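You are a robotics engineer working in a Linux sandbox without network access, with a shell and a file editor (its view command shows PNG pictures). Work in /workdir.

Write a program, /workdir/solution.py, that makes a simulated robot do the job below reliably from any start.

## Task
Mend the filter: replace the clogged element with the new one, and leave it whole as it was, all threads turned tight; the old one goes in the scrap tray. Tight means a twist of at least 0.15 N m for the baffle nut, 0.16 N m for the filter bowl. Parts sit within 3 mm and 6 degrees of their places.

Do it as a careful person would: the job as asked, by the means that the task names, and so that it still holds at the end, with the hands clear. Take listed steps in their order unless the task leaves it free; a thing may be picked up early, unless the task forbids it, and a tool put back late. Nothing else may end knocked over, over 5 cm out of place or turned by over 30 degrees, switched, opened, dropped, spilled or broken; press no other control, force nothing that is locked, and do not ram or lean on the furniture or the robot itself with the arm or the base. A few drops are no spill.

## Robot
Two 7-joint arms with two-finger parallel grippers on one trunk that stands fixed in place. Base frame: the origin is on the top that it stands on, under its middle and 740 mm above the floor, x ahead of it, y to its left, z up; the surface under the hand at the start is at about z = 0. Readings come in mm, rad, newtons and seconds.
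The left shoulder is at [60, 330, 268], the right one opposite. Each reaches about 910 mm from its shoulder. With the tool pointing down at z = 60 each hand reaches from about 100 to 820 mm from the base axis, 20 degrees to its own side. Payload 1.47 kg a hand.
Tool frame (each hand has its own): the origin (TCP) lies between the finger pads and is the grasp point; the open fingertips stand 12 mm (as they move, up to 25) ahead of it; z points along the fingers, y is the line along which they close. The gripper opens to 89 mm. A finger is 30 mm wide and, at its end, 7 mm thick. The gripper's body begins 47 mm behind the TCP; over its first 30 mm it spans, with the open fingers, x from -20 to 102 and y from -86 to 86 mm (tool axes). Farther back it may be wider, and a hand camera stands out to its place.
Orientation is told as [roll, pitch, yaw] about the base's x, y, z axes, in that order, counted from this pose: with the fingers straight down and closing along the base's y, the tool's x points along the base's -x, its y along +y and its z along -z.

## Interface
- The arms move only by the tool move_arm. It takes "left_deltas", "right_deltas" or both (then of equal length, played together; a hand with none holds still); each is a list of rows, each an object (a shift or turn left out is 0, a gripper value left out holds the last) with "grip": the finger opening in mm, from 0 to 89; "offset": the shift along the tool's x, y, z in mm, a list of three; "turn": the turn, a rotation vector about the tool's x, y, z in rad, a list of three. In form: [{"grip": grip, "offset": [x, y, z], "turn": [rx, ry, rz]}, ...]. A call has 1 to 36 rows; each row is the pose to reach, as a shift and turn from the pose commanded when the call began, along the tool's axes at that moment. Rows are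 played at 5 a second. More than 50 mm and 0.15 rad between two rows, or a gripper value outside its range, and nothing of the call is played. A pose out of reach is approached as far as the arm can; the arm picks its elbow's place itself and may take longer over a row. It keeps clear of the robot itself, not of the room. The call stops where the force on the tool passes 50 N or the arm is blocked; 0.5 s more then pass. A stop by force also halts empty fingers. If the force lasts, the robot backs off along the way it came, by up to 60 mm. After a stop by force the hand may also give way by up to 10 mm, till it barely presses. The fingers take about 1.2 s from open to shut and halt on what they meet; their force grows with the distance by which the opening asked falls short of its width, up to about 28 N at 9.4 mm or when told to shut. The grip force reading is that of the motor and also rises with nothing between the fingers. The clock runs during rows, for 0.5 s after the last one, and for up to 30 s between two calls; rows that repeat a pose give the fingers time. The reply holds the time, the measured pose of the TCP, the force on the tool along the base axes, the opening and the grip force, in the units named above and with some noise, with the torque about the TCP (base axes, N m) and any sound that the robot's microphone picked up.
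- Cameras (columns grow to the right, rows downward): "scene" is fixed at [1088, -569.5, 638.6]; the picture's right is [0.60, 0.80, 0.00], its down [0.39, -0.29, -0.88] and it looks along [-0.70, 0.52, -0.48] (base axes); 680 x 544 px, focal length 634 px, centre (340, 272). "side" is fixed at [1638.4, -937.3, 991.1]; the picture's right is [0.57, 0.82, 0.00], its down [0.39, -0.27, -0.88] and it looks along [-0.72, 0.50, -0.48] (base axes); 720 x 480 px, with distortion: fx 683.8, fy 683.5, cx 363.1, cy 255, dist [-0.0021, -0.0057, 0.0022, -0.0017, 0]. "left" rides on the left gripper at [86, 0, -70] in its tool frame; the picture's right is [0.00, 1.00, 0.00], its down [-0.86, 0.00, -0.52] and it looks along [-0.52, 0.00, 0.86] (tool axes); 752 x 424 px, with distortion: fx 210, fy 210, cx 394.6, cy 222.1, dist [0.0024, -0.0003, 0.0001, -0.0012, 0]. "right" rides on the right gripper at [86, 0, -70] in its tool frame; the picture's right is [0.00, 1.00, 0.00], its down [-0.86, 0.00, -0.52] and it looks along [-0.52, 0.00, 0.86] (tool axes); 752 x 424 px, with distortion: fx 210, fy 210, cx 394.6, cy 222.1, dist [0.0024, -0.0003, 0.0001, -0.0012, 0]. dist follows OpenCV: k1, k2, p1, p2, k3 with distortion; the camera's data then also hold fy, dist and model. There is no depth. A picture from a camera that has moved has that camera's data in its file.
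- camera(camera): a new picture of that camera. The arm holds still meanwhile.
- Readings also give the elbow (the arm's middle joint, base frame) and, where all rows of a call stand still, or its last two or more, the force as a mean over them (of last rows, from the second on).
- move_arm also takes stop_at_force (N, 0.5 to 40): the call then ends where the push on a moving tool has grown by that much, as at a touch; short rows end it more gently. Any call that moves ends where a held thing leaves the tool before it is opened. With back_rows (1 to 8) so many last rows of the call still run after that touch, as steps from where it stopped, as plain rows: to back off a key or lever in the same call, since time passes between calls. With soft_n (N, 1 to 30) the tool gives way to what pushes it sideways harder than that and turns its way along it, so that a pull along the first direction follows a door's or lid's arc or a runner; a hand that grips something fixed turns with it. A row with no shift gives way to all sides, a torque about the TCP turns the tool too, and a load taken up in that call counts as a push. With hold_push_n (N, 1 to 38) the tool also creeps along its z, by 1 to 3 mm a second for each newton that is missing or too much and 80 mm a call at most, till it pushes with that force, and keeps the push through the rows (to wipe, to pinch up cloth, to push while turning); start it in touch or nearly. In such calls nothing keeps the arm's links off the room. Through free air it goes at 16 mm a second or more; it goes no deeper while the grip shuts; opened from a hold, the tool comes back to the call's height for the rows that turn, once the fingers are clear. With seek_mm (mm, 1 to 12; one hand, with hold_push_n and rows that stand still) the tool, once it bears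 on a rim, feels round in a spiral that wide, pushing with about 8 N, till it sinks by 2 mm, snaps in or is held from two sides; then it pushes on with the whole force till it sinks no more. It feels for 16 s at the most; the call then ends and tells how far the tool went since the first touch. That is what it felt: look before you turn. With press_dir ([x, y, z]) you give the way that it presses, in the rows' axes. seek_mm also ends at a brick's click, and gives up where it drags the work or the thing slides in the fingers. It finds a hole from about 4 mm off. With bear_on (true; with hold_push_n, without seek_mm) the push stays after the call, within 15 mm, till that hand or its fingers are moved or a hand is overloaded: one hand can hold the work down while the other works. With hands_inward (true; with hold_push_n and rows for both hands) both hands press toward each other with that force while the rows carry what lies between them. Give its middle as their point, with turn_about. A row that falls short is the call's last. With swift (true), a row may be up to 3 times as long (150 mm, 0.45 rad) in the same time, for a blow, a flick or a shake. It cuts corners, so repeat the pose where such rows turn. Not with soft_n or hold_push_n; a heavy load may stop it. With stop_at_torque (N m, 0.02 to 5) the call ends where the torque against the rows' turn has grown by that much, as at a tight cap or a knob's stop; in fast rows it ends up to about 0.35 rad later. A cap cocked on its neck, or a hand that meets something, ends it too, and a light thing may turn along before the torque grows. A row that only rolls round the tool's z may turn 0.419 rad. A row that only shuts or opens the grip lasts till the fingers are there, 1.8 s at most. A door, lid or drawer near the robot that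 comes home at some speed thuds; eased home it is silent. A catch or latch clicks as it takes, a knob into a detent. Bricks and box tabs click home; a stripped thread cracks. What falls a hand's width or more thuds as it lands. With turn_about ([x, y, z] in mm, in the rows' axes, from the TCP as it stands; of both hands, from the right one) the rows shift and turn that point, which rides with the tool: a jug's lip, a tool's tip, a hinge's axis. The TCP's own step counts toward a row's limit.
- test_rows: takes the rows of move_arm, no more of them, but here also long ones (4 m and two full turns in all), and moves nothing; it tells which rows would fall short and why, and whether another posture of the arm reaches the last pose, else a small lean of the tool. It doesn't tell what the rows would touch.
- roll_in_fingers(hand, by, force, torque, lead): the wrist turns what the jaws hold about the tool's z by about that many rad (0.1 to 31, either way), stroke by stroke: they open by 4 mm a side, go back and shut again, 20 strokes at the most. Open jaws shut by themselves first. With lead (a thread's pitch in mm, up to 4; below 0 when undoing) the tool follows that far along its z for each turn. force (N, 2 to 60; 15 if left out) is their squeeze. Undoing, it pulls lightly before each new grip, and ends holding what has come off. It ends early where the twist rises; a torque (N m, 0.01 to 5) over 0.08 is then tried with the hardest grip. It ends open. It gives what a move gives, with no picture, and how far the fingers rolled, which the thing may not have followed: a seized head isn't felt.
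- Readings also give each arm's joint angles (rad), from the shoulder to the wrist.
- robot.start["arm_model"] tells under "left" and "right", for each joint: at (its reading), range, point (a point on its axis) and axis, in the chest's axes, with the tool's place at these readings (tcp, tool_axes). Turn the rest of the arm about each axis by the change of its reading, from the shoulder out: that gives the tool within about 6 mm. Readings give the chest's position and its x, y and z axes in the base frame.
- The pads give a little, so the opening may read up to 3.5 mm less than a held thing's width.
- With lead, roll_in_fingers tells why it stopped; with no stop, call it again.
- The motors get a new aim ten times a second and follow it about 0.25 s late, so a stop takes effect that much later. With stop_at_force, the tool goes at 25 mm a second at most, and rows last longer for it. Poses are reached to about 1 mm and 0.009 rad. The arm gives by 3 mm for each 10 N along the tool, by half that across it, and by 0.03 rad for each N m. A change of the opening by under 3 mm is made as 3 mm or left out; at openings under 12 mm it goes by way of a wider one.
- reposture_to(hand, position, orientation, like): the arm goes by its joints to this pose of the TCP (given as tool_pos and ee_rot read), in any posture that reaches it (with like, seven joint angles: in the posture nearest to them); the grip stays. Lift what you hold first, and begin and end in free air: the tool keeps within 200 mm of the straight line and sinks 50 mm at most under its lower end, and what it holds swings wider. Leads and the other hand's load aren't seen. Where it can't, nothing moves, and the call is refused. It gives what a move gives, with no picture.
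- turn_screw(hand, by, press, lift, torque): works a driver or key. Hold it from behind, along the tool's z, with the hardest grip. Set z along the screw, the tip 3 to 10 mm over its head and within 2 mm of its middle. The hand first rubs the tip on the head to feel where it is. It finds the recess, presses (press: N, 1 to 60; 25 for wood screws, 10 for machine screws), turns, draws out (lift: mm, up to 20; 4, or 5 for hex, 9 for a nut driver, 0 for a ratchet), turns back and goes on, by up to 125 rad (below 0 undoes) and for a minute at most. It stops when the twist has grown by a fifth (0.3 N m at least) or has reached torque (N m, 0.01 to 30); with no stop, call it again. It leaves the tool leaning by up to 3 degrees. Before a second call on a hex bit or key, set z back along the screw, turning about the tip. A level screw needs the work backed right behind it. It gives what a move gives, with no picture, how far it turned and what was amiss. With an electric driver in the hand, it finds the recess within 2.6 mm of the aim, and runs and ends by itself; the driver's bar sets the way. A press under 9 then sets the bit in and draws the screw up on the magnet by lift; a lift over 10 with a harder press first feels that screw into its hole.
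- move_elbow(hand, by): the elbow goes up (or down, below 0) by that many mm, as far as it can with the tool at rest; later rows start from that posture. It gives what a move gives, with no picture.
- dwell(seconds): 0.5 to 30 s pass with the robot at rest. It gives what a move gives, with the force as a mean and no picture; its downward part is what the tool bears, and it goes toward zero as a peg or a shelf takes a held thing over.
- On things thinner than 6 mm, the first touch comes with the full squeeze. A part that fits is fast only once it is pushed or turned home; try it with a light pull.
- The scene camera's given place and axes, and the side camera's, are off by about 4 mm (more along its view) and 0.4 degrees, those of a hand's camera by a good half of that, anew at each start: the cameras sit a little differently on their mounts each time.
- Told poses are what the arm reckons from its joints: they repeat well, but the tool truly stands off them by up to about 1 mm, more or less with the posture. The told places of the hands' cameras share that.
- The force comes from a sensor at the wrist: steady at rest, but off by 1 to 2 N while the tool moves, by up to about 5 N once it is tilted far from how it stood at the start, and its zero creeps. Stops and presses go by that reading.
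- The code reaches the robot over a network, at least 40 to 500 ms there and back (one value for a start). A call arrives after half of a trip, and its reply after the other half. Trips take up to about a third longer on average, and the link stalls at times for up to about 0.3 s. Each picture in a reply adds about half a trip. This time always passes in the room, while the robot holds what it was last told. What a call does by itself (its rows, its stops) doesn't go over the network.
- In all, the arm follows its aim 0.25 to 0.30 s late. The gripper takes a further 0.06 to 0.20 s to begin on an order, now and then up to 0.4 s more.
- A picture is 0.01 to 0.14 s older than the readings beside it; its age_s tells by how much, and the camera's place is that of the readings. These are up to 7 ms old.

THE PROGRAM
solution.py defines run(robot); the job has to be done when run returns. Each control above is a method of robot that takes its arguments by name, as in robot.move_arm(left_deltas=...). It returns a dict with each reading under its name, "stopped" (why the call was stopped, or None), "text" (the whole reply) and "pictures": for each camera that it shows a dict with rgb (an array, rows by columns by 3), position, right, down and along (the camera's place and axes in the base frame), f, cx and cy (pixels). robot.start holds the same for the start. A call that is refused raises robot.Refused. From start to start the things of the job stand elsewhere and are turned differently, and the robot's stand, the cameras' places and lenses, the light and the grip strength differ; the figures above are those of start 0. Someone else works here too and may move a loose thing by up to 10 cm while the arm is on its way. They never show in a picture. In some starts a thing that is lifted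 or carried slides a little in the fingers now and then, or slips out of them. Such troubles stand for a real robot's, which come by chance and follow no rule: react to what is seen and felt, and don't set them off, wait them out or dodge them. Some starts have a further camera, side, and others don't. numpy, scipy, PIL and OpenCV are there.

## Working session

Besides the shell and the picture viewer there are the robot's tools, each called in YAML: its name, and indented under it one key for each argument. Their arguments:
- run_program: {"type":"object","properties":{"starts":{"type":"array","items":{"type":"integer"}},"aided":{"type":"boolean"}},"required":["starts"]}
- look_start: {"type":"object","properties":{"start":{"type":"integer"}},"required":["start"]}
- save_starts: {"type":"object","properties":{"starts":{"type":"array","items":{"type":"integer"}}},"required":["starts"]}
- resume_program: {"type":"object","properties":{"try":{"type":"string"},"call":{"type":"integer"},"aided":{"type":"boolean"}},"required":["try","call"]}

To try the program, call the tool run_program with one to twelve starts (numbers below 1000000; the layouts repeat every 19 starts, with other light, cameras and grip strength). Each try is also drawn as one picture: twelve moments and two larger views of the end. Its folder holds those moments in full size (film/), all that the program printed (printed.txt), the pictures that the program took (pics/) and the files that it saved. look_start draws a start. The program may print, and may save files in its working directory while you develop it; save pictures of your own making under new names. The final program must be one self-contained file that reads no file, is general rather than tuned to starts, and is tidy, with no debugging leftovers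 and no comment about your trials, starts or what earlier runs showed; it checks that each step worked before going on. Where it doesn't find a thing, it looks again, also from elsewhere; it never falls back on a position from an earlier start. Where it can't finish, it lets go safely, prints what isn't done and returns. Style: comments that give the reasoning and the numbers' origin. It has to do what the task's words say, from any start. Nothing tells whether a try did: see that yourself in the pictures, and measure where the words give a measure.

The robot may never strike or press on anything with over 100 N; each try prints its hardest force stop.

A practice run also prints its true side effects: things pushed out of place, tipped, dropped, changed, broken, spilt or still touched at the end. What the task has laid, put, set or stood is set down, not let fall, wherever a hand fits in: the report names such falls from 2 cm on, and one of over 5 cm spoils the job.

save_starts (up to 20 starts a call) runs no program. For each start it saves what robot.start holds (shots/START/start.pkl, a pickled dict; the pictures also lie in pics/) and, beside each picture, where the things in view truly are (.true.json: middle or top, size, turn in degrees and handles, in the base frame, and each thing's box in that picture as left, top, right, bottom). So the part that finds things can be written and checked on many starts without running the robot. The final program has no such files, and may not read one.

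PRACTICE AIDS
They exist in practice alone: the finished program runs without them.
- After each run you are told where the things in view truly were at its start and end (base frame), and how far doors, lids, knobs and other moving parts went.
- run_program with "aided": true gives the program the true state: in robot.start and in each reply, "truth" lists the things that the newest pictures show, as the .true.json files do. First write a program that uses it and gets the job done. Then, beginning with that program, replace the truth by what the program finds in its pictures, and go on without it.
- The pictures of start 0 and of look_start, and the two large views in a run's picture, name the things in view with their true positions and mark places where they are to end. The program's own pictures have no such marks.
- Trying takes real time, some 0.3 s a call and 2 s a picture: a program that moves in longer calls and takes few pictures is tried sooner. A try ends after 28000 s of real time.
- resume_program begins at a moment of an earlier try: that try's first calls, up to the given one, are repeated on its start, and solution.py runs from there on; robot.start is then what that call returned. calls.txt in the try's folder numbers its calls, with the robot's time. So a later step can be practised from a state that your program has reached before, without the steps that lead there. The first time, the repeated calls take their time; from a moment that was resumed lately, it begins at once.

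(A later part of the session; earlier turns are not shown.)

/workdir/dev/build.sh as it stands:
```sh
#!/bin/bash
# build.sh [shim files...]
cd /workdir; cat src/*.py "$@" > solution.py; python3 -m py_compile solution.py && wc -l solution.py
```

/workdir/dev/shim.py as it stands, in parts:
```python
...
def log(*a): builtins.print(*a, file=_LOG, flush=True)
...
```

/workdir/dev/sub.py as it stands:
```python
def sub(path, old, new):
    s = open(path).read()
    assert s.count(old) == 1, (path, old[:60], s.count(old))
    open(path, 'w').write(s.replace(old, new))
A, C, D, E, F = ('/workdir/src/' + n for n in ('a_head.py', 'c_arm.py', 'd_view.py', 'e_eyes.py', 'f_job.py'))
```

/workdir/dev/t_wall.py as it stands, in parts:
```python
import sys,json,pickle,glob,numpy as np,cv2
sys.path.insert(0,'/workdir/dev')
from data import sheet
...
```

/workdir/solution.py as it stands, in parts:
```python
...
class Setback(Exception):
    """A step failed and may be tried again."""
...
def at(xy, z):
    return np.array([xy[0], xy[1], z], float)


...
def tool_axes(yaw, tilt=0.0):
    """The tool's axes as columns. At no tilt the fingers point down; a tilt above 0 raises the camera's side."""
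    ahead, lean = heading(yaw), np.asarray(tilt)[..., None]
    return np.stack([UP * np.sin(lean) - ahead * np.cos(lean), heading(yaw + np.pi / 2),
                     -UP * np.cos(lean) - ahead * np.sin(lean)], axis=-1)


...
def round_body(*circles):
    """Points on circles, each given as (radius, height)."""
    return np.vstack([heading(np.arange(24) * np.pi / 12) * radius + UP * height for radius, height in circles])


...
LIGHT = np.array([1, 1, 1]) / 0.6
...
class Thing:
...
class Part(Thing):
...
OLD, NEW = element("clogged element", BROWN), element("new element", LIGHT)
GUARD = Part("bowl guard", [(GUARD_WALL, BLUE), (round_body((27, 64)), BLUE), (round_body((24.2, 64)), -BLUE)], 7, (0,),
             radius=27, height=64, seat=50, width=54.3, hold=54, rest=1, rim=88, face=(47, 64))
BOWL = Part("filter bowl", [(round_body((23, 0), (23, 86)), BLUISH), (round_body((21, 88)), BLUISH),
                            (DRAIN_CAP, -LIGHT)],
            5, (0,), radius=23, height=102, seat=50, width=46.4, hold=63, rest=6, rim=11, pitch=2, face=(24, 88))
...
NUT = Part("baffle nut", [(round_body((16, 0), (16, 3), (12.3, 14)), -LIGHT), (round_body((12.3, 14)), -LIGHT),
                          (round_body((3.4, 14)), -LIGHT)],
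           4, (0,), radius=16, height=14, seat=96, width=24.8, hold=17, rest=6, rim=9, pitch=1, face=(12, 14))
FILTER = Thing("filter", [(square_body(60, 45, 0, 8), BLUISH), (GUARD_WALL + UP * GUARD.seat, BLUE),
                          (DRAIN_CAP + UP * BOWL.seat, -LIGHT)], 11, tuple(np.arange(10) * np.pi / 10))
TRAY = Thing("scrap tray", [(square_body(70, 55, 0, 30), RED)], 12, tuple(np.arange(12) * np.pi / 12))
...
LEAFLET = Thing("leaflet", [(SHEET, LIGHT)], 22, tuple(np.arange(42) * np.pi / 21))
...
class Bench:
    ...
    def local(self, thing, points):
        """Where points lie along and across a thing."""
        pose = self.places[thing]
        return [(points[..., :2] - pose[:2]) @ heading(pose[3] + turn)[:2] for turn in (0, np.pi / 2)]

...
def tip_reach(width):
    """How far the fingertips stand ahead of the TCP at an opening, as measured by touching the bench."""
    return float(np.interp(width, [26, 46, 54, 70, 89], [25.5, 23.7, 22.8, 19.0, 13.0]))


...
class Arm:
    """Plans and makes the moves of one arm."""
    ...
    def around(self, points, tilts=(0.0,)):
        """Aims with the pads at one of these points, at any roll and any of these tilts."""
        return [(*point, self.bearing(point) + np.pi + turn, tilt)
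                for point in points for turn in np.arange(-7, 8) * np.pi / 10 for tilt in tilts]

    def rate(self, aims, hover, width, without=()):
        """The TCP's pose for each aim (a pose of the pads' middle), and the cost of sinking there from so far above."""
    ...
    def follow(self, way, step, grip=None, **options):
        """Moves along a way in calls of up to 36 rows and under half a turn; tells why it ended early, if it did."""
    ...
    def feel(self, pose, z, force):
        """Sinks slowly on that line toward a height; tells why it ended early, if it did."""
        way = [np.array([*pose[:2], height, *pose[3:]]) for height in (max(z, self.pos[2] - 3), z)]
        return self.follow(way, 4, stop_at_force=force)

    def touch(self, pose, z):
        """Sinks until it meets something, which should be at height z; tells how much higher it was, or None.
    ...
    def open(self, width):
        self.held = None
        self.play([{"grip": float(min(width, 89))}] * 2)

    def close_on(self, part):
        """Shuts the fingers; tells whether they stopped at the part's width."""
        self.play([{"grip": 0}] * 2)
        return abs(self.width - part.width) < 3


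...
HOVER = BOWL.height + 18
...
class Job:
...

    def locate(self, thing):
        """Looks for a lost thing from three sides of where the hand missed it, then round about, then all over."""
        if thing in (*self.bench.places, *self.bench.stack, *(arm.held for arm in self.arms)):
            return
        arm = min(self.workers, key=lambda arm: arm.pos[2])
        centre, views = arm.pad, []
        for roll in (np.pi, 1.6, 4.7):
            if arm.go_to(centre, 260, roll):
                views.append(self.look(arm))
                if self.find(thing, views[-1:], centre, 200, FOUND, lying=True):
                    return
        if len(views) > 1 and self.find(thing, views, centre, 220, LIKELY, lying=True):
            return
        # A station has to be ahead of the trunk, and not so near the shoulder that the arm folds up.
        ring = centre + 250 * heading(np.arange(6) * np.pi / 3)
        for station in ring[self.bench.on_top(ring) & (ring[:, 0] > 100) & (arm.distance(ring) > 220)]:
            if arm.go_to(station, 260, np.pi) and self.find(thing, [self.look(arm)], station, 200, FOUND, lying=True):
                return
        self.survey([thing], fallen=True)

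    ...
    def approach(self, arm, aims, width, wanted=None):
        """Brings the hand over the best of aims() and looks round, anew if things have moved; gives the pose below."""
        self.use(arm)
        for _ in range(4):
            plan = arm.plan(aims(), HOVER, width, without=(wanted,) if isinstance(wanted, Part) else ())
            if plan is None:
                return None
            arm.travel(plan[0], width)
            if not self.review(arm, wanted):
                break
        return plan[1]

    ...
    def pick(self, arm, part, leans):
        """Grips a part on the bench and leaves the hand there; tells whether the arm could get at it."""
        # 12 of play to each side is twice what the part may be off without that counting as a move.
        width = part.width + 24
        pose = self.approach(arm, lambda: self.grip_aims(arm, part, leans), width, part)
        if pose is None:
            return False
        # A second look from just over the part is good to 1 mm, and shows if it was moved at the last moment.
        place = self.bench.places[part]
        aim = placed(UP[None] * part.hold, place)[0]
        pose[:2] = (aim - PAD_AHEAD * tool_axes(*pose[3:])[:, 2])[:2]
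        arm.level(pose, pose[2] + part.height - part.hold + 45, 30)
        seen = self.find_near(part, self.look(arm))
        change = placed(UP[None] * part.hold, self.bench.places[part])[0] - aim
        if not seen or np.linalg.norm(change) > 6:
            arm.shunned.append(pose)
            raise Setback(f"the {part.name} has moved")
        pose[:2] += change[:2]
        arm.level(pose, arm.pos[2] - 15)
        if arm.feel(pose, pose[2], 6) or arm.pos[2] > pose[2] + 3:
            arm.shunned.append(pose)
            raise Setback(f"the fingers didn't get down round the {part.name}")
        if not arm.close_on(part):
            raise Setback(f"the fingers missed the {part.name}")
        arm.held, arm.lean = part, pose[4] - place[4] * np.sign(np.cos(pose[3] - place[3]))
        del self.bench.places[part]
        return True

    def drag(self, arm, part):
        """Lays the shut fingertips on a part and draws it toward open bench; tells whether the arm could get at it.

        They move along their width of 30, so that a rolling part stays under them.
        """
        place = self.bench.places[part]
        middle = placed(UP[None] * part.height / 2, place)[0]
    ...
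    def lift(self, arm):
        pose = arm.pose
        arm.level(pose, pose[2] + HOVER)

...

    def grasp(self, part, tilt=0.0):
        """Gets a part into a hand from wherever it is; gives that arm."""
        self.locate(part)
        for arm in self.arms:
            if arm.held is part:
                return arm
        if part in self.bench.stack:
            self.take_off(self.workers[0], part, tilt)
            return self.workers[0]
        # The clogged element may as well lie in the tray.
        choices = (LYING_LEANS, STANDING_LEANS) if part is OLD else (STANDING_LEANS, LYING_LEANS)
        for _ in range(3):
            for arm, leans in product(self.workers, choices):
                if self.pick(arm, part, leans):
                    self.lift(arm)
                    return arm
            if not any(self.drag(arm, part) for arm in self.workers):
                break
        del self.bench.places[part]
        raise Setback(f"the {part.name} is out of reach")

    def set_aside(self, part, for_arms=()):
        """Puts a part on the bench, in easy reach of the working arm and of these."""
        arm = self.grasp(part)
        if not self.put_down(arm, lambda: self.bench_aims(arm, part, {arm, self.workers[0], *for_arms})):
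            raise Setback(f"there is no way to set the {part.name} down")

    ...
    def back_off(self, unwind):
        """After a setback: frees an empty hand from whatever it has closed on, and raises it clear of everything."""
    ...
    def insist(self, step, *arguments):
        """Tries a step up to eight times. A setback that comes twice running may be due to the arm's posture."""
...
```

View /tmp/x.png

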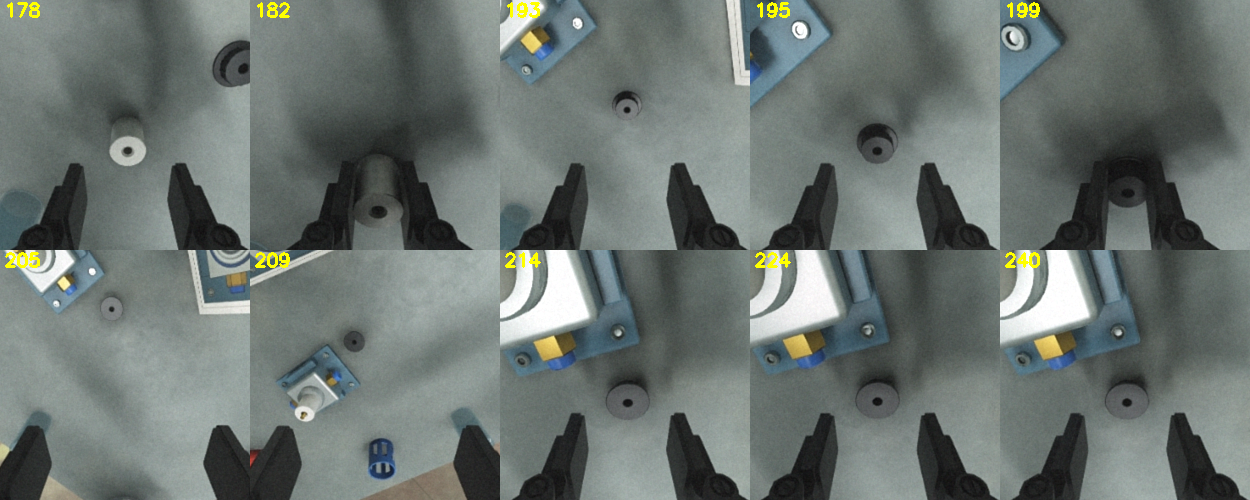

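```bash
cd /workdir && cp solution.py dev/solution_042.py && cat > /tmp/e.py <<'EOF'
import sys; sys.path.insert(0,'/workdir/dev')
from sub import *
sub(A, '''FILTER = Thing("filter"''', '''# Fallen on its knob, it looks different and can only be held by the flange.
UPTURNED_NUT = Part("upturned nut", [(round_body((12.3, 0), (16, 11), (16, 14)), -LIGHT),
                                     (round_body((16, 14)), -LIGHT), (round_body((3.4, 14)), -LIGHT)],
                    4, (0,), radius=16, height=14, seat=96, width=32, hold=21)
FILTER = Thing("filter"''')
sub(F, '''    def locate(self, thing):
        """Looks for a lost thing from three sides of where the hand missed it, then round about, then all over."""
        if thing in (*self.bench.places, *self.bench.stack, *(arm.held for arm in self.arms)):
            return
''', '''    def knows(self, thing):
        return thing in (*self.bench.places, *self.bench.stack, *(arm.held for arm in self.arms))

    def locate(self, thing):
        """Looks for a lost thing from three sides of where the hand missed it, then round about, then all over."""
        if self.knows(thing):
            return
''')
sub(F, '''        if not arm.close_on(part):
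            raise Setback(f"the fingers missed the {part.name}")
        arm.held, arm.lean = part, pose[4] - place[4] * np.sign(np.cos(pose[3] - place[3]))
        del self.bench.places[part]
        return True
''', '''        del self.bench.places[part]
        if not arm.close_on(part):
            if part is NUT and abs(arm.width - UPTURNED_NUT.width) < 3:
                self.bench.places[UPTURNED_NUT] = place
                raise Setback(f"the {part.name} lies upside down")
            raise Setback(f"the fingers missed the {part.name}")
        arm.held, arm.lean = part, pose[4] - place[4] * np.sign(np.cos(pose[3] - place[3]))
        return True
''')
sub(F, '''    def grasp(self, part, tilt=0.0):
        """Gets a part into a hand from wherever it is; gives that arm."""
        self.locate(part)
''', '''    def right_nut(self):
        """Turns the nut from its knob onto its flange, in two strokes like a ratchet's.

        After 72 degrees it rests on the edges of both while the hand swings back; after as much again it tips home.
        """
        arm, part, width = self.workers[0], UPTURNED_NUT, UPTURNED_NUT.width + 12
        tilts = np.radians(np.linspace(-22, 50, 7))

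        def aims():
            first, last = (np.array(arm.around([at(self.bench.places[part], 25)], [tilt])) for tilt in tilts[[0, -1]])
            return first[np.argsort(sum(arm.rate(some, HOVER, width, (part,))[1] for some in (first, last)))[:3]]

        def pinch(tilt, height):
            # The flange's middle is held this near the fingers' end, so that their corners stay off the bench.
            point = at(place, height) - tool_axes(pose[3], tilt) @ (-3, 0, tip_reach(part.width) - 4)
            return np.array([*point, pose[3], tilt])

        self.set_aside(part)
        pose = self.approach(arm, aims, width, part)
        place = self.bench.places.pop(part)
        if pose is None:
            raise Setback("there is no room to turn the nut over")
        swing = [pinch(tilt, 32) for tilt in tilts]
        arm.follow(swing[:1], 30)
        # The heights of the flange's middle before and after each stroke follow from the nut's size.
        for before, after in ((12.5, 15.7), (15.7, 10.6)):
            start, end = pinch(tilts[0], before), pinch(tilts[-1], after)
            if arm.feel(start, start[2], 6) or not arm.close_on(part) or arm.follow(swing, 10):
                raise Setback("the nut didn't turn over")
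            arm.touch(end, end[2])
            arm.open(width)
            arm.follow(swing[::-1], 10)
        self.lift(arm)

    def recover(self, part):
        """Sees to it that a part which has got away can be taken again."""
        if part is NUT and self.knows(UPTURNED_NUT):
            self.right_nut()
        self.locate(part)

    def grasp(self, part, tilt=0.0):
        """Gets a part into a hand from wherever it is; gives that arm."""
        self.recover(part)
''')
sub(F, '''        for _ in range(4):
            self.locate(part)
            if part in self.bench.places and''', '''        for _ in range(4):
            self.recover(part)
            if part in self.bench.places and''')
EOF
python3 /tmp/e.py; cat > dev/exp_nut.py <<'EOF'


# resumed with the nut on the bench: turns it over again and again
def print(*a): log(*a)
def _run(robot):
    job = Job(robot); bench = job.bench
    for arm in job.arms: arm.home = HOMES[arm.side]
    job.insist(lambda: job.back_off(False))
    bench.stack = [NEW]
    job.insist(job.survey, [LEAFLET, TRAY, GUARD, BOWL])
    bench.places[FILTER] = np.array(FILTER_AT, float)
    arm = job.arms[0]; job.workers = [arm]
    bench.back = np.sign(bench.local(FILTER, bench.places[LEAFLET])[1])
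    job.insist(job.set_aside, NUT)
    t = [t for t in robot.camera(camera=arm.side).get('truth', []) if t['name'] == 'baffle nut']
    builtins.print('nut', t and (t[0]['centre'], t[0]['tilt']))
_open = Arm.open
def open_(self, width):
    _open(self, width)
    t = [t for t in self.link.robot.camera(camera=self.side).get('truth', []) if t['name'] == 'baffle nut']
    log('   NUT', t and (t[0]['centre'], t[0]['tilt']))
Arm.open = open_
HOMES = dict(left=-0.6, right=0.5); FILTER_AT = (600, 57, 0, 0, 0)
EOF
dev/build.sh dev/shim.py dev/exp_nut.py
```

```text
1488 solution.py
```

resume_program:
  try: "runs/042_start777001"
  call: 175
  aided: true

```text
start 777001: the program ran to its end; ended at 836 s after 124 calls; force stops 0; side effects: none; picture: runs/043_start777001/film.png
truly, at the start (base frame, mm): new element middle [415.0, 123.0, 17.0], turned -167.0 degrees; baffle nut middle [600.0, 57.0, 103.0], turned 180.0 degrees; filter bowl middle [600.0, 57.0, 101.0], turned 180.0 degrees; bowl guard middle [600.0, 57.0, 82.0], turned 180.0 degrees; clogged element middle [600.0, 57.0, 79.0], turned 180.0 degrees; filter scrap top [866.0, 147.0, 4.0], turned 150.0 degrees; leaflet middle [593.0, -217.0, 133.0], turned 165.0 degrees
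truly, at the end (base frame, mm): new element middle [600.0, 57.0, 79.0], turned 133.0 degrees; baffle nut middle [398.0, 98.0, 7.0], turned 146.0 degrees; filter bowl middle [418.0, 277.0, 51.0], turned -150.0 degrees; bowl guard middle [599.0, 257.0, 32.0], turned -161.0 degrees; clogged element middle [849.0, 157.0, 21.0], turned -166.0 degrees; filter scrap top [866.0, 147.0, 4.0], turned 150.0 degrees; leaflet middle [593.0, -217.0, 133.0], turned 165.0 degrees
nut ([398.0, 98.0, 7.0], 0)
```

```bash
cd /workdir && ls runs | tail -5 && grep -n "NUT\|print\|nut" runs/043_start777001/log.txt | cut -c1-200 | head -40; cat runs/043_start777001/printed.txt | head -20; wc -l src/*.py
```

```text
042_start31337
042_start450123
042_start777001
042_start999983
043_start777001
27:>> set_aside baffle nut
28:>> locate baffle nut
32:   search baffle nut 9807 [486.65, 34.21, 0.0, 0.0, 0.0] s=0.14
36:   search baffle nut 9807 [500.1, 31.66, 0.0, 0.0, 0.0] s=0.53
37:>> pick left baffle nut _
41:   fit baffle nut [502.23, 30.14, 0.0, 0.0, 0.0] d [2.13, -1.52, 0.0] s=0.32
42:   search baffle nut 2918 [514.78, 17.36, 0.0, 0.0, 0.0] s=0.21
43:-- review left baffle nut -> False cpu 0.7
46:   fit baffle nut [502.09, 30.06, 0.0, 0.0, 0.0] d [-0.14, -0.08, 0.0] s=0.34
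47:   search baffle nut 2877 [502.09, 30.07, 0.0, 0.0, 0.0] s=0.34
51:Setback: the baffle nut lies upside down.
54:   NUT ([500.0, 32.0, 7.0], 180)
56:>> set_aside baffle nut
57:>> set_aside upturned nut
58:>> locate upturned nut
59:>> pick left upturned nut _
63:   fit upturned nut [501.45, 29.99, 0.0, 0.0, 0.0] d [-0.78, -0.15, 0.0] s=0.20
64:   search upturned nut 2877 [514.98, 17.49, 0.0, 0.0, 0.0] s=0.19
65:Setback: the upturned nut isn't where it was.
68:   NUT ([500.0, 32.0, 7.0], 180)
70:>> set_aside baffle nut
71:>> locate baffle nut
75:   search baffle nut 7624 [513.23, 16.11, 0.0, 0.0, 0.0] s=0.19
79:   search baffle nut 7624 [500.48, 32.02, 0.0, 0.0, 0.0] s=0.45
80:>> pick left baffle nut _
84:   fit baffle nut [502.29, 30.53, 0.0, 0.0, 0.0] d [1.81, -1.49, 0.0] s=0.37
85:   search baffle nut 2898 [502.3, 30.54, 0.0, 0.0, 0.0] s=0.37
86:-- review left baffle nut -> False cpu 0.7
89:   fit baffle nut [502.07, 29.63, 0.0, 0.0, 0.0] d [-0.21, -0.9, 0.0] s=0.32
90:   search baffle nut 2881 [502.14, 29.78, 0.0, 0.0, 0.0] s=0.32
94:Setback: the baffle nut lies upside down.
97:   NUT ([500.0, 30.0, 7.0], 180)
99:>> set_aside baffle nut
100:>> set_aside upturned nut
101:>> locate upturned nut
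102:>> pick left upturned nut _
106:   fit upturned nut [502.37, 29.13, 0.0, 0.0, 0.0] d [0.08, -1.41, 0.0] s=0.62
107:-- review left upturned nut -> False cpu 0.1
110:   fit upturned nut [503.3, 28.98, 0.0, 0.0, 0.0] d [0.93, -0.14, 0.0] s=0.48
111:   search upturned nut 2844 [503.3, 28.99, 0.0, 0.0, 0.0] s=0.48
nut ([398.0, 98.0, 7.0], 0)
  232 src/a_head.py
  322 src/c_arm.py
   78 src/d_view.py
  120 src/e_eyes.py
  639 src/f_job.py
 1391 total
```

```bash
cd /workdir && cat src/a_head.py src/c_arm.py
```

```text
"""Changes the element of an air filter.

The guard, the bowl and the baffle nut come off and are stood on the bench, the clogged element goes in the scrap
tray, and the new element and the three parts go on in the opposite order. Things are found by matching their outlines
in the hand cameras' pictures. Each step is checked by grip width, touch, twist, sound or sight, and is done again
from where the part then is if the check fails.

Lengths are in mm, angles in rad and forces in N. A pose is (x, y, z, yaw, tilt) in the base frame.
"""
from contextlib import suppress
from copy import copy
from dataclasses import dataclass
from itertools import cycle, product

import cv2
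import numpy as np
from scipy.spatial.transform import Rotation

UP = np.array([0.0, 0.0, 1.0])


class Setback(Exception):
    """A step failed and may be tried again."""


def heading(yaw):
    return np.stack([np.cos(yaw), np.sin(yaw), np.zeros_like(yaw, float)], axis=-1)


def at(xy, z):
    return np.array([xy[0], xy[1], z], float)


def unit(vectors):
    return vectors / np.linalg.norm(vectors, axis=-1, keepdims=True)


def wrap(angle):
    return (angle + np.pi) % (2 * np.pi) - np.pi


def tool_axes(yaw, tilt=0.0):
    """The tool's axes as columns. At no tilt the fingers point down; a tilt above 0 raises the camera's side."""
    ahead, lean = heading(yaw), np.asarray(tilt)[..., None]
    return np.stack([UP * np.sin(lean) - ahead * np.cos(lean), heading(yaw + np.pi / 2),
                     -UP * np.cos(lean) - ahead * np.sin(lean)], axis=-1)


def placed(points, pose):
    """A thing's own points in the base frame. It stands upright at no tilt and lies along its yaw at a right angle."""
    pose = np.asarray(pose, float)
    axes = tool_axes(pose[..., 3], pose[..., 4]) * (-1, 1, -1)
    return points @ np.swapaxes(axes, -1, -2) + pose[..., None, :3]


def round_body(*circles):
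    """Points on circles, each given as (radius, height)."""
    return np.vstack([heading(np.arange(24) * np.pi / 12) * radius + UP * height for radius, height in circles])


def square_body(half_length, half_width, *heights):
    """Points on a rectangle at each of these heights."""
    rim = [(u, v) for u in np.linspace(-1, 1, 5) for v in np.linspace(-1, 1, 5) if max(abs(u), abs(v)) == 1]
    return np.array([(u * half_length, v * half_width, z) for z in heights for u, v in rim])


# ---------------------------------------------------------------------------------------------------------------------
# The things. Their sizes were measured with the cameras, the fingers' opening and the fingertips' touch.
# ---------------------------------------------------------------------------------------------------------------------

# How a patch differs from what lies round it, as weights on log red, green and blue. The divisor is the least
# difference that such a patch shows against the grey bench, so a true edge gives 1 or more.
LIGHT = np.array([1, 1, 1]) / 0.6
BLUE = np.array([-1, 0, 1]) / 0.25
BLUISH = np.array([-1, 0, 1]) / 0.07
RED = np.array([1, -1, 0]) / 0.4
BROWN = np.array([-1, 8, -7]) / 0.4     # against the red tray as well


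@dataclass(frozen=True, eq=False)
class Thing:
    name: str
    patches: list   # convex bodies, each as (points, colour), whose outlines show in a picture
    step: float     # spacing of the guesses in a search, small against the thing
    yaws: tuple     # the turns that look different

    def shown(self, tilt):
        """The patches worth matching. The flat ends of a lying thing are seen edge on, if at all."""
        return [patch for patch in self.patches if not tilt or np.ptp(patch[0][:, 2]) > 0]


@dataclass(frozen=True, eq=False)
class Part(Thing):
    radius: float
    height: float
    seat: float         # z of its foot when it is home on the filter
    width: float        # the fingers' opening when they hold it
    hold: float         # height of the pads' middle over its foot
    rest: float = 0     # how far over its seat it rests before it is turned or pushed home
    rim: float = 43     # how far over its seat it meets the filter if it is off centre
    pitch: float = 0    # of its thread
    face: tuple = ()    # (opening, height over its foot) of a flat face that both fingertips can touch from above

    @property
    def give(self):
        """How far it may slide down in the fingers and still be held."""
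        return max(20, self.height / 3)

    def lying_hold(self, tilt):
        """Height of the pads' middle when it lies. The fingertips reach 13.5 farther and 15 to each side."""
        return max(self.radius, 3.5 + 13.5 * np.cos(tilt) + 15 * abs(np.sin(tilt)))


GUARD_WALL = round_body((27, 0), (27, 64))
DRAIN_CAP = round_body((7, 88), (7, 96), (2.5, 102))
STUD_TOP, TRAY_FLOOR = 105.0, 4.0


def element(name, colour):
    patches = [(round_body((13, 0), (13, 34)), colour), (round_body((13, 34)), colour), (round_body((3, 33)), -LIGHT)]
    return Part(name, patches, 4, (0,), radius=13, height=34, seat=62, width=25.6, hold=23)


OLD, NEW = element("clogged element", BROWN), element("new element", LIGHT)
GUARD = Part("bowl guard", [(GUARD_WALL, BLUE), (round_body((27, 64)), BLUE), (round_body((24.2, 64)), -BLUE)], 7, (0,),
             radius=27, height=64, seat=50, width=54.3, hold=54, rest=1, rim=88, face=(47, 64))
BOWL = Part("filter bowl", [(round_body((23, 0), (23, 86)), BLUISH), (round_body((21, 88)), BLUISH),
                            (DRAIN_CAP, -LIGHT)],
            5, (0,), radius=23, height=102, seat=50, width=46.4, hold=63, rest=6, rim=11, pitch=2, face=(24, 88))
# The nut is held by its knob, with the fingertips just over the flange.
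NUT = Part("baffle nut", [(round_body((16, 0), (16, 3), (12.3, 14)), -LIGHT), (round_body((12.3, 14)), -LIGHT),
                          (round_body((3.4, 14)), -LIGHT)],
           4, (0,), radius=16, height=14, seat=96, width=24.8, hold=17, rest=6, rim=9, pitch=1, face=(12, 14))
# Fallen on its knob, it looks different and can only be held by the flange.
UPTURNED_NUT = Part("upturned nut", [(round_body((12.3, 0), (16, 11), (16, 14)), -LIGHT),
                                     (round_body((16, 14)), -LIGHT), (round_body((3.4, 14)), -LIGHT)],
                    4, (0,), radius=16, height=14, seat=96, width=32, hold=21)
FILTER = Thing("filter", [(square_body(60, 45, 0, 8), BLUISH), (GUARD_WALL + UP * GUARD.seat, BLUE),
                          (DRAIN_CAP + UP * BOWL.seat, -LIGHT)], 11, tuple(np.arange(10) * np.pi / 10))
TRAY = Thing("scrap tray", [(square_body(70, 55, 0, 30), RED)], 12, tuple(np.arange(12) * np.pi / 12))
# The leaflet is a sheet of 420 x 305 that leans back by 30 degrees; its place is the middle of its lower edge.
SHEET = (square_body(210, 152.5, 0) + (0, 152.5, 0)) @ Rotation.from_euler("x", -np.pi / 3).as_matrix()
LEAFLET = Thing("leaflet", [(SHEET, LIGHT)], 22, tuple(np.arange(42) * np.pi / 21))

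# The filter is bolted to the bench, which reaches this far from it: along its plate, to the front, and back to a wall.
BENCH_ENDS, BENCH_FRONT, WALL = 650.0, 335.0, 550.0

# From the robot's description.
SHOULDERS = {"left": np.array([60.0, 330.0, 268.0]), "right": np.array([60.0, -330.0, 268.0])}


class Bench:
    """What is known of where the things are, and how much room they leave."""

    def __init__(self):
        self.places = {}                        # poses of the things that stand or lie on the bench
        self.stack = [OLD, NUT, BOWL, GUARD]    # the parts that are on the filter
        self.fallen = set()                     # the parts that have slipped out of a hand
        self.back = 0                           # on which side across the filter the wall is: 1 or -1, once known

    @property
    def stack_top(self):
        return max([STUD_TOP] + [part.seat + part.height for part in self.stack])

    def lift_off(self, part):
        """How far over its seat a held part clears the stack, even if it has slid down in the fingers."""
        return self.stack_top + part.give + 5 - part.seat

    def local(self, thing, points):
        """Where points lie along and across a thing."""
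        pose = self.places[thing]
        return [(points[..., :2] - pose[:2]) @ heading(pose[3] + turn)[:2] for turn in (0, np.pi / 2)]

    def off_tray(self, points):
        """How far points lie outside the middle of the tray's walls, which are 4 thick; below 0 inside."""
        if TRAY not in self.places:
            return np.full(points.shape[:-1], 1000.0)
        u, v = self.local(TRAY, points)
        return np.maximum(abs(u) - 68, abs(v) - 53)

    def in_tray(self, part):
        return part in self.places and self.off_tray(self.places[part]) < 0

    def on_top(self, points):
        """Whether points lie over the bench, as far as that is known."""
        if not self.back:
            return np.full(points.shape[:-1], True)
        u, v = self.local(FILTER, points)
        return (abs(u) < BENCH_ENDS) & (self.back * v > -BENCH_FRONT) & (self.back * v < WALL)

    def decoys(self, wanted=None):
        """Bodies that could be taken for a wanted thing: the leaflet's drawings, and other parts with a margin."""
        bodies = [placed(SHEET, self.places[LEAFLET])] if LEAFLET in self.places else []
        if isinstance(wanted, Part) and FILTER in self.places:
            poses = {part: self.places[FILTER] + (0, 0, part.seat, 0, 0) for part in self.stack} | self.places
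            bodies += [placed(round_body((part.radius + 4, 0), (part.radius + 4, part.height + 4)), pose)
                       for part, pose in poses.items() if isinstance(part, Part) and part is not wanted]
        return bodies

    def clearance(self, points, without=()):
        """About how far each point is from the nearest thing, the wall or the robot's fixed parts."""
        x, y, z = np.moveaxis(points, -1, 0)

        def post(centre, radius, top):
            return np.maximum(np.hypot(x - centre[0], y - centre[1]) - radius, z - top)

        def box(u, v, half_length, half_width, top):
            return np.maximum(np.maximum(abs(u) - half_length, abs(v) - half_width), z - top)

        gaps = [np.full(x.shape, 1000.0)]
        if "robot" not in without:
            # The arms' columns, and the mast with its foot.
            gaps += [post(shoulder, 65, 600) for shoulder in SHOULDERS.values()]
            gaps += [post((0, 0), 25, 600), post((0, 0), 45, 60), box(x, y, 75, 30, 90)]
        for thing, pose in self.places.items():
            if thing in without:
                continue
            u, v = self.local(thing, points)
            if thing is FILTER:
                # The plate with its bolts, the head with its ports, the boss, and what is stacked on that. The bare
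                # stud counts as thick, or it would fit between the points that stand for the hand.
                gaps += [box(u, v, 60, 46, 14), box(u, v, 56, 34, 50), post(pose, 22, 62), WALL - self.back * v,
                         post(pose, max([10] + [part.radius for part in self.stack]), self.stack_top)]
            elif thing is TRAY:
                gaps.append(np.maximum(abs(self.off_tray(points)) - 2, z - 30))
            elif thing is LEAFLET:
                # The wedge under the sheet, back to the end of its prop.
                gaps.append(np.max([abs(u) - 210, z * 0.5 - v * 0.866, v - 195, z - 265], axis=0))
            else:
                middles = placed(np.outer([0, 0.5, 1], UP) * thing.height, pose)
                gaps += [post(p, thing.radius, p[2] + thing.radius * abs(np.sin(pose[4]))) for p in middles]
        return np.min(gaps, axis=0)


# ---------------------------------------------------------------------------------------------------------------------
# The arms
# ---------------------------------------------------------------------------------------------------------------------

# From the arm model: the wrist lies behind and beside the TCP, and upper arm and forearm add up to 649.
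WRIST_BACK, WRIST_ASIDE, WRIST_RADIUS, WRIST_REACH = 247.0, 76.0, 50.0, 642.0
# The last joint is in the middle of its range when the tool's yaw is half a turn from the bearing off the shoulder.
# That yaw less the bearing is called the roll here. Near the ends of the range the whole arm winds itself up.
ROLL_RANGE = np.pi - 0.7
# Tilted any farther, the camera or the wrist would meet the bench before the fingers reach a low part.
TILT_RANGE = np.radians([-30, 60])
# The middle of the pads lies this far ahead of the TCP when they hold one of the parts.
PAD_AHEAD = 12.0


def within_tilt(tilt):
    return (tilt > TILT_RANGE[0] - 0.01) & (tilt < TILT_RANGE[1] + 0.01)


def tip_reach(width):
    """How far the fingertips stand ahead of the TCP at an opening, as measured by touching the bench."""
    return float(np.interp(width, [26, 46, 54, 70, 89], [25.5, 23.7, 22.8, 19.0, 13.0]))


def hand_points(width):
    """Points on the hand's skin in the tool frame, from its described size: fingers, palm, body, camera and wrist."""
    half, tip = width / 2, tip_reach(width)
    points = [(x, side * (half + out), z) for x in (-15, 0, 15) for side in (-1, 1)
              for out, z in ((0, tip), (7, tip), (12, tip - 22), (24, tip - 45), (42, -47))]
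    points += product((-20, 0, 20), range(-45, 46, 15), [-47])
    points += product((-40, 40), range(-60, 61, 20), (-80, -120))
    points += product([-58], (-20, 0, 20), [-90])
    points += product(range(34, 103, 17), (-16, 0, 16), (-50, -90))
    return np.vstack([points, round_body(*[(WRIST_RADIUS, z) for z in (-170, -230, -290)])[::3]])


class Link:
    """Passes calls to the robot and keeps its newest readings."""

    def __init__(self, robot):
        self.robot = robot
        self.reading = robot.start
        self.snaps = 0      # how often the microphone has heard a push fit go home

    def ask(self, control, **arguments):
        try:
            return getattr(self.robot, control)(**arguments)
        except self.robot.Refused as refusal:
            raise Setback(f"{control} was refused: {refusal}") from None

    def move(self, control, **arguments):
        self.reading = self.ask(control, **arguments)
        self.snaps += any(line.startswith("heard") and "snap" in line for line in self.reading["text"].splitlines())
        return self.reading


class Arm:
    """Plans and makes the moves of one arm."""

    def __init__(self, link, bench, side):
        self.link, self.bench, self.side = link, bench, side
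        self.shoulder = SHOULDERS[side]
        self.home = self.bearing(self.pos)
        self.mount = np.zeros(6)    # how its camera sits off the told place: a shift and a turn in the camera's axes
        self.held = None
        self.lean = 0.0             # the tool's tilt at which the held part is upright
        self.shunned = []           # poses that have led to a setback, at any height

    def read(self, name):
        return np.array(self.link.reading[f"{self.side}_{name}"], float)

    @property
    def pos(self):
        return self.read("tool_pos")

    @property
    def axes(self):
        return Rotation.from_euler("xyz", self.read("ee_rot")).as_matrix() @ tool_axes(0)

    @property
    def pad(self):
        return self.pos + PAD_AHEAD * self.axes[:, 2]

    @property
    def width(self):
        return float(self.read("width"))

    @property
    def load(self):
        """Points on the held part, in the tool frame."""
        if not self.held:
            return np.zeros((0, 3))
        return (self.held.patches[0][0] - UP * self.held.hold) @ tool_axes(0, self.lean) + UP * PAD_AHEAD

    @property
    def twisted(self):
        """Whether the upper arm has rolled over. The first joint is then at its end, and the tool strays in turns."""
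        return abs(self.read("joint angles")[2]) > 1.4

    @property
    def pose(self):
        """The last joint tells which whole turn the yaw is in, so that no move winds that joint past its end."""
        axes = self.axes
        yaw = np.arctan2(-axes[0, 1], axes[1, 1])
        rough = self.bearing(self.pos) + np.pi + self.read("joint angles")[6] * np.sign(self.shoulder[1])
        return np.array([*self.pos, rough + wrap(yaw - rough), np.arctan2(axes[2, 0], -axes[2, 2])])

    def bearing(self, points):
        return np.arctan2(points[..., 1] - self.shoulder[1], points[..., 0] - self.shoulder[0])

    def distance(self, points):
        return np.linalg.norm(points[..., :2] - self.shoulder[:2], axis=-1)

    def wrist(self, poses):
        along = tool_axes(poses[..., 3], poses[..., 4])[..., 2]
        out = heading(self.bearing(poses))
        aside = unit(out - along * np.sum(out * along, axis=-1, keepdims=True))
        return poses[..., :3] - WRIST_BACK * along - WRIST_ASIDE * aside

    def stretch(self, poses):
        return np.linalg.norm(self.wrist(poses) - self.shoulder, axis=-1)

    def strain(self, poses):
        """How far the arm is from comfort: folded up it meets itself, and stretched out it has no play."""
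        stretch = self.stretch(poses)
        return np.maximum(230 - stretch, 0) + np.maximum(stretch - 590, 0)

    def room(self, poses, width, without=()):
        """The least gap between the things on the bench and the hand, its load and the forearm, at each pose."""
        points = np.vstack([hand_points(width), self.load[::3]])
        hand = points @ np.swapaxes(tool_axes(poses[..., 3], poses[..., 4]), -1, -2) + poses[..., None, :3]
        wrist = self.wrist(poses)[..., None, :]
        forearm = wrist + unit(self.shoulder - wrist) * np.array([[0], [60], [120]])
        return np.minimum(self.bench.clearance(hand, without).min(axis=-1),
                          self.bench.clearance(forearm, (*without, "robot")).min(axis=-1) - WRIST_RADIUS)

    def route(self, goal, width):
        """Poses on an arc round the shoulder to the goal, raised over whatever is in the way; or None."""
        ends = np.array([self.pose, goal])
        share = np.linspace(0, 1, 25)
        poses = ends[0] + share[:, None] * (ends[1] - ends[0])
        radius, bearing = (np.interp(share, [0, 1], of(ends)) for of in (self.distance, self.bearing))
        poses[:, :2] = (self.shoulder + radius[:, None] * heading(bearing))[:, :2]
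        # A gap of 25 is wanted all along, but near an end no more than grows from what that end has.
        gone = np.linalg.norm(poses[:, None, :2] - ends[:, :2], axis=-1)
        wanted = np.minimum(25, np.min(self.room(ends, width) - 1 + gone / 3, axis=1))
        for _ in range(40):
            tight = self.room(poses, width) < wanted
            if not tight.any():
                break
            poses[tight, 2] += 10
        else:
            return None
        # One rise and one fall, begun a pose early and ended a pose late, since the arm cuts corners.
        z = np.minimum(np.maximum.accumulate(poses[:, 2]), np.maximum.accumulate(poses[::-1, 2])[::-1])
        poses[1:-1, 2] = np.max([z[:-2], z[1:-1], z[2:]], axis=0)
        return poses[1:] if self.stretch(poses[1:]).max() < WRIST_REACH else None

    def around(self, points, tilts=(0.0,)):
        """Aims with the pads at one of these points, at any roll and any of these tilts."""
        return [(*point, self.bearing(point) + np.pi + turn, tilt)
                for point in points for turn in np.arange(-7, 8) * np.pi / 10 for tilt in tilts]

    def rate(self, aims, hover, width, without=()):
        """The TCP's pose for each aim (a pose of the pads' middle), and the cost of sinking there from so far above."""
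        poses = np.array(aims, float).reshape(-1, 5)
        axes = tool_axes(poses[:, 3], poses[:, 4])
        roll = (poses[:, 3] - self.bearing(poses)) % (2 * np.pi)
        poses[:, 3] = self.bearing(poses) + roll
        poses[:, :3] -= PAD_AHEAD * axes[..., 2]
        columns = poses[:, None] + np.outer([0, 15, 30, hover / 2, hover], [0, 0, 1, 0, 0])
        room = self.room(columns, width, without).min(axis=1)
        usable = (room > 3) & (abs(roll - np.pi) < ROLL_RANGE) & (self.stretch(columns).max(axis=1) < WRIST_REACH)
        usable &= within_tilt(poses[:, 4]) & (poses[:, 2] + (axes[:, 2] @ hand_points(width).T).min(axis=1) > 2)
        for pose in self.shunned:
            usable &= np.linalg.norm((poses - pose) / (30, 30, np.inf, 0.7, 0.2), axis=1) > 1
        # The weights prefer an upright hand in the middle of its roll, but give that up for a few mm more room.
        cost = 12 * abs(roll - np.pi) + 40 * abs(poses[:, 4]) + self.strain(poses) / 2 - 2 * np.minimum(room, 25)
        return poses, np.where(usable, cost, np.inf)

    def plan(self, aims, hover, width, without=()):
        """Picks the easiest of the aims; gives the way to the pose above it and the TCP's pose at the aim, or None."""
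        poses, costs = self.rate(aims, hover, width, without)
        for pose in poses[np.argsort(costs)[:min(np.isfinite(costs).sum(), 40)]]:
            way = self.route(pose + (0, 0, hover, 0, 0), width)
            if way is not None and self.can_follow([*way, pose]):
                return way, pose
        return None

    def spaced(self, way, step, turn, ease=False):
        """Poses along a way that are at most a step and a turn apart; eased, they start and end slowly."""
        way = np.vstack([self.pose, way])
        change = np.diff(way, axis=0)
        rows = np.maximum(np.linalg.norm(change[:, :3], axis=1) / step, np.hypot(*change[:, 3:].T) / turn)
        rows = np.r_[0, np.cumsum(rows + 1e-6)]
        share = np.linspace(0, 1, int(rows[-1] * (np.pi / 2 if ease else 1)) + 2)[1:]
        if ease:
            share = (1 - np.cos(np.pi * share)) / 2
        return [np.array([np.interp(part * rows[-1], rows, column) for column in way.T]) for part in share]

    def rows_to(self, poses):
        """Rows for these poses. A turn goes on growing past half a turn, or the arm would take the other way round."""
        pos, axes, rows, last = self.pos, self.axes, [], np.zeros(3)
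        for pose in poses:
            turn = Rotation.from_matrix(axes.T @ tool_axes(*pose[3:])).as_rotvec()
            last = turn if np.linalg.norm(turn - last) < np.pi else turn - 2 * np.pi * unit(turn)
            rows.append({"offset": (axes.T @ (pose[:3] - pos)).tolist(), "turn": last.tolist()})
        return rows

    def can_follow(self, way):
        poses = self.spaced(way, 50, 0.4)
        rows = self.rows_to(poses[::-1][::len(poses) // 36 + 1][::-1])
        return "would fall short" not in self.link.ask("test_rows", **{self.side + "_deltas": rows})["text"]

    def play(self, rows, **options):
        """Plays rows and tells why they ended early, if they did. Fingers that close further have lost their load."""
        reply = self.link.move("move_arm", **{self.side + "_deltas": rows}, **options)
        # The pads give by 3.5 at the most.
        if self.held and self.width < self.held.width - 5:
            part, self.held = self.held, None
            self.bench.fallen.add(part)
            # Lost right over the filter, it may well have dropped onto it; the next grip there will tell.
            if np.linalg.norm(self.pad[:2] - self.bench.places[FILTER][:2]) < 12:
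                self.bench.stack.append(part)
            raise Setback(f"the {part.name} slipped out of the fingers")
        return reply["stopped"] or ("out of reach" if "out of reach" in reply["text"] else "")

    def follow(self, way, step, grip=None, **options):
        """Moves along a way in calls of up to 36 rows and under half a turn; tells why it ended early, if it did."""
        # Rows may be 0.15 rad apart. The last one is repeated, since the arm follows about a row late.
        poses = self.spaced(way, step, 0.13, ease="stop_at_force" not in options)
        poses.append(poses[-1])
        while poses:
            count, start = 1, self.pose
            while count < min(36, len(poses)) and np.abs(poses[count][3:] - start[3:]).sum() < 3:
                count += 1
            rows = self.rows_to(poses[:count])
            if grip is not None:
                rows[0]["grip"] = float(grip)
            stop = self.play(rows, **options)
            if stop:
                return stop
            poses = poses[count:]
        return ""

    def travel(self, way, width):
        stop = self.follow(way, 30) if self.held else self.follow(way, 40, width)
        if stop:
            self.shunned.append(way[-1])
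            raise Setback(f"the {self.side} arm was held up on its way: {stop}")

    def go_to(self, xy, z, roll):
        """Takes the hand, pointing down, to this height or as much higher as it needs; tells whether it could."""
        goals = np.array([(*xy[:2], z + up, self.bearing(xy) + roll, 0) for up in range(0, 200, 20)])
        goals = goals[self.room(goals, 89) > 12]
        way = self.route(goals[0], 89) if len(goals) else None
        if way is None or not self.can_follow(way):
            return False
        self.travel(way, 89)
        return True

    def park(self, roll=None):
        """Raises the hand to where its camera sees the whole bench.

        It keeps to the bearing that it started on: swung outward, the elbow could meet a wall.
        """
        place = at(self.shoulder + 350 * heading(self.home), 540)
        if roll is None and np.linalg.norm(self.pos - place) < 10:
            return
        roll = roll or np.clip(self.pose[3] - self.bearing(self.pos), 0.6, 2 * np.pi - 0.6)
        if not self.go_to(place, place[2], roll):
            self.unwind()
            if not self.go_to(place, place[2], roll):
                raise Setback(f"the {self.side} arm can't get out of the way")

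    def unwind(self):
        """Brings the joints back to the plain posture, with the elbow straight up, if the robot finds a way there.

        With the hand 470 from the shoulder the upper arm stands upright, and can roll over with the hand nearly still.
        """
        place = at(self.shoulder + 470 * heading(self.home), 380)
        for z in (self.pos[2], place[2]):
            self.go_to(place, z, np.pi)
        like = [float(-self.home * np.sign(self.shoulder[1])), 0, 0, 1.4, 0, 1.5, 0]
        with suppress(Setback):
            self.link.move("reposture_to", hand=self.side, position=place.tolist(), like=like,
                           orientation=[0.0, 0.0, float(wrap(self.home + np.pi))])

    def level(self, pose, z, step=20):
        """Moves to a height on the upright line through a pose."""
        return self.follow([np.array([*pose[:2], z, *pose[3:]])], step)

    def feel(self, pose, z, force):
        """Sinks slowly on that line toward a height; tells why it ended early, if it did."""
        way = [np.array([*pose[:2], height, *pose[3:]]) for height in (max(z, self.pos[2] - 3), z)]
        return self.follow(way, 4, stop_at_force=force)

    def touch(self, pose, z):
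        """Sinks until it meets something, which should be at height z; tells how much higher it was, or None.

        3 N is just over the sensor's noise while the tool moves, so an early stop counts only once it repeats.
        """
        # A load may have slid up in the fingers, and then comes to rest that much later.
        lowest, last = z - (25 if self.held else 10), np.inf
        for _ in range(5):
            if "force" not in self.feel(pose, lowest, 3):
                return None
            if self.pos[2] < z + 1.2 or self.pos[2] > last - 0.7:
                break
            last = self.pos[2]
        return self.pos[2] - z

    def open(self, width):
        self.held = None
        self.play([{"grip": float(min(width, 89))}] * 2)

    def close_on(self, part):
        """Shuts the fingers; tells whether they stopped at the part's width."""
        self.play([{"grip": 0}] * 2)
        return abs(self.width - part.width) < 3
```

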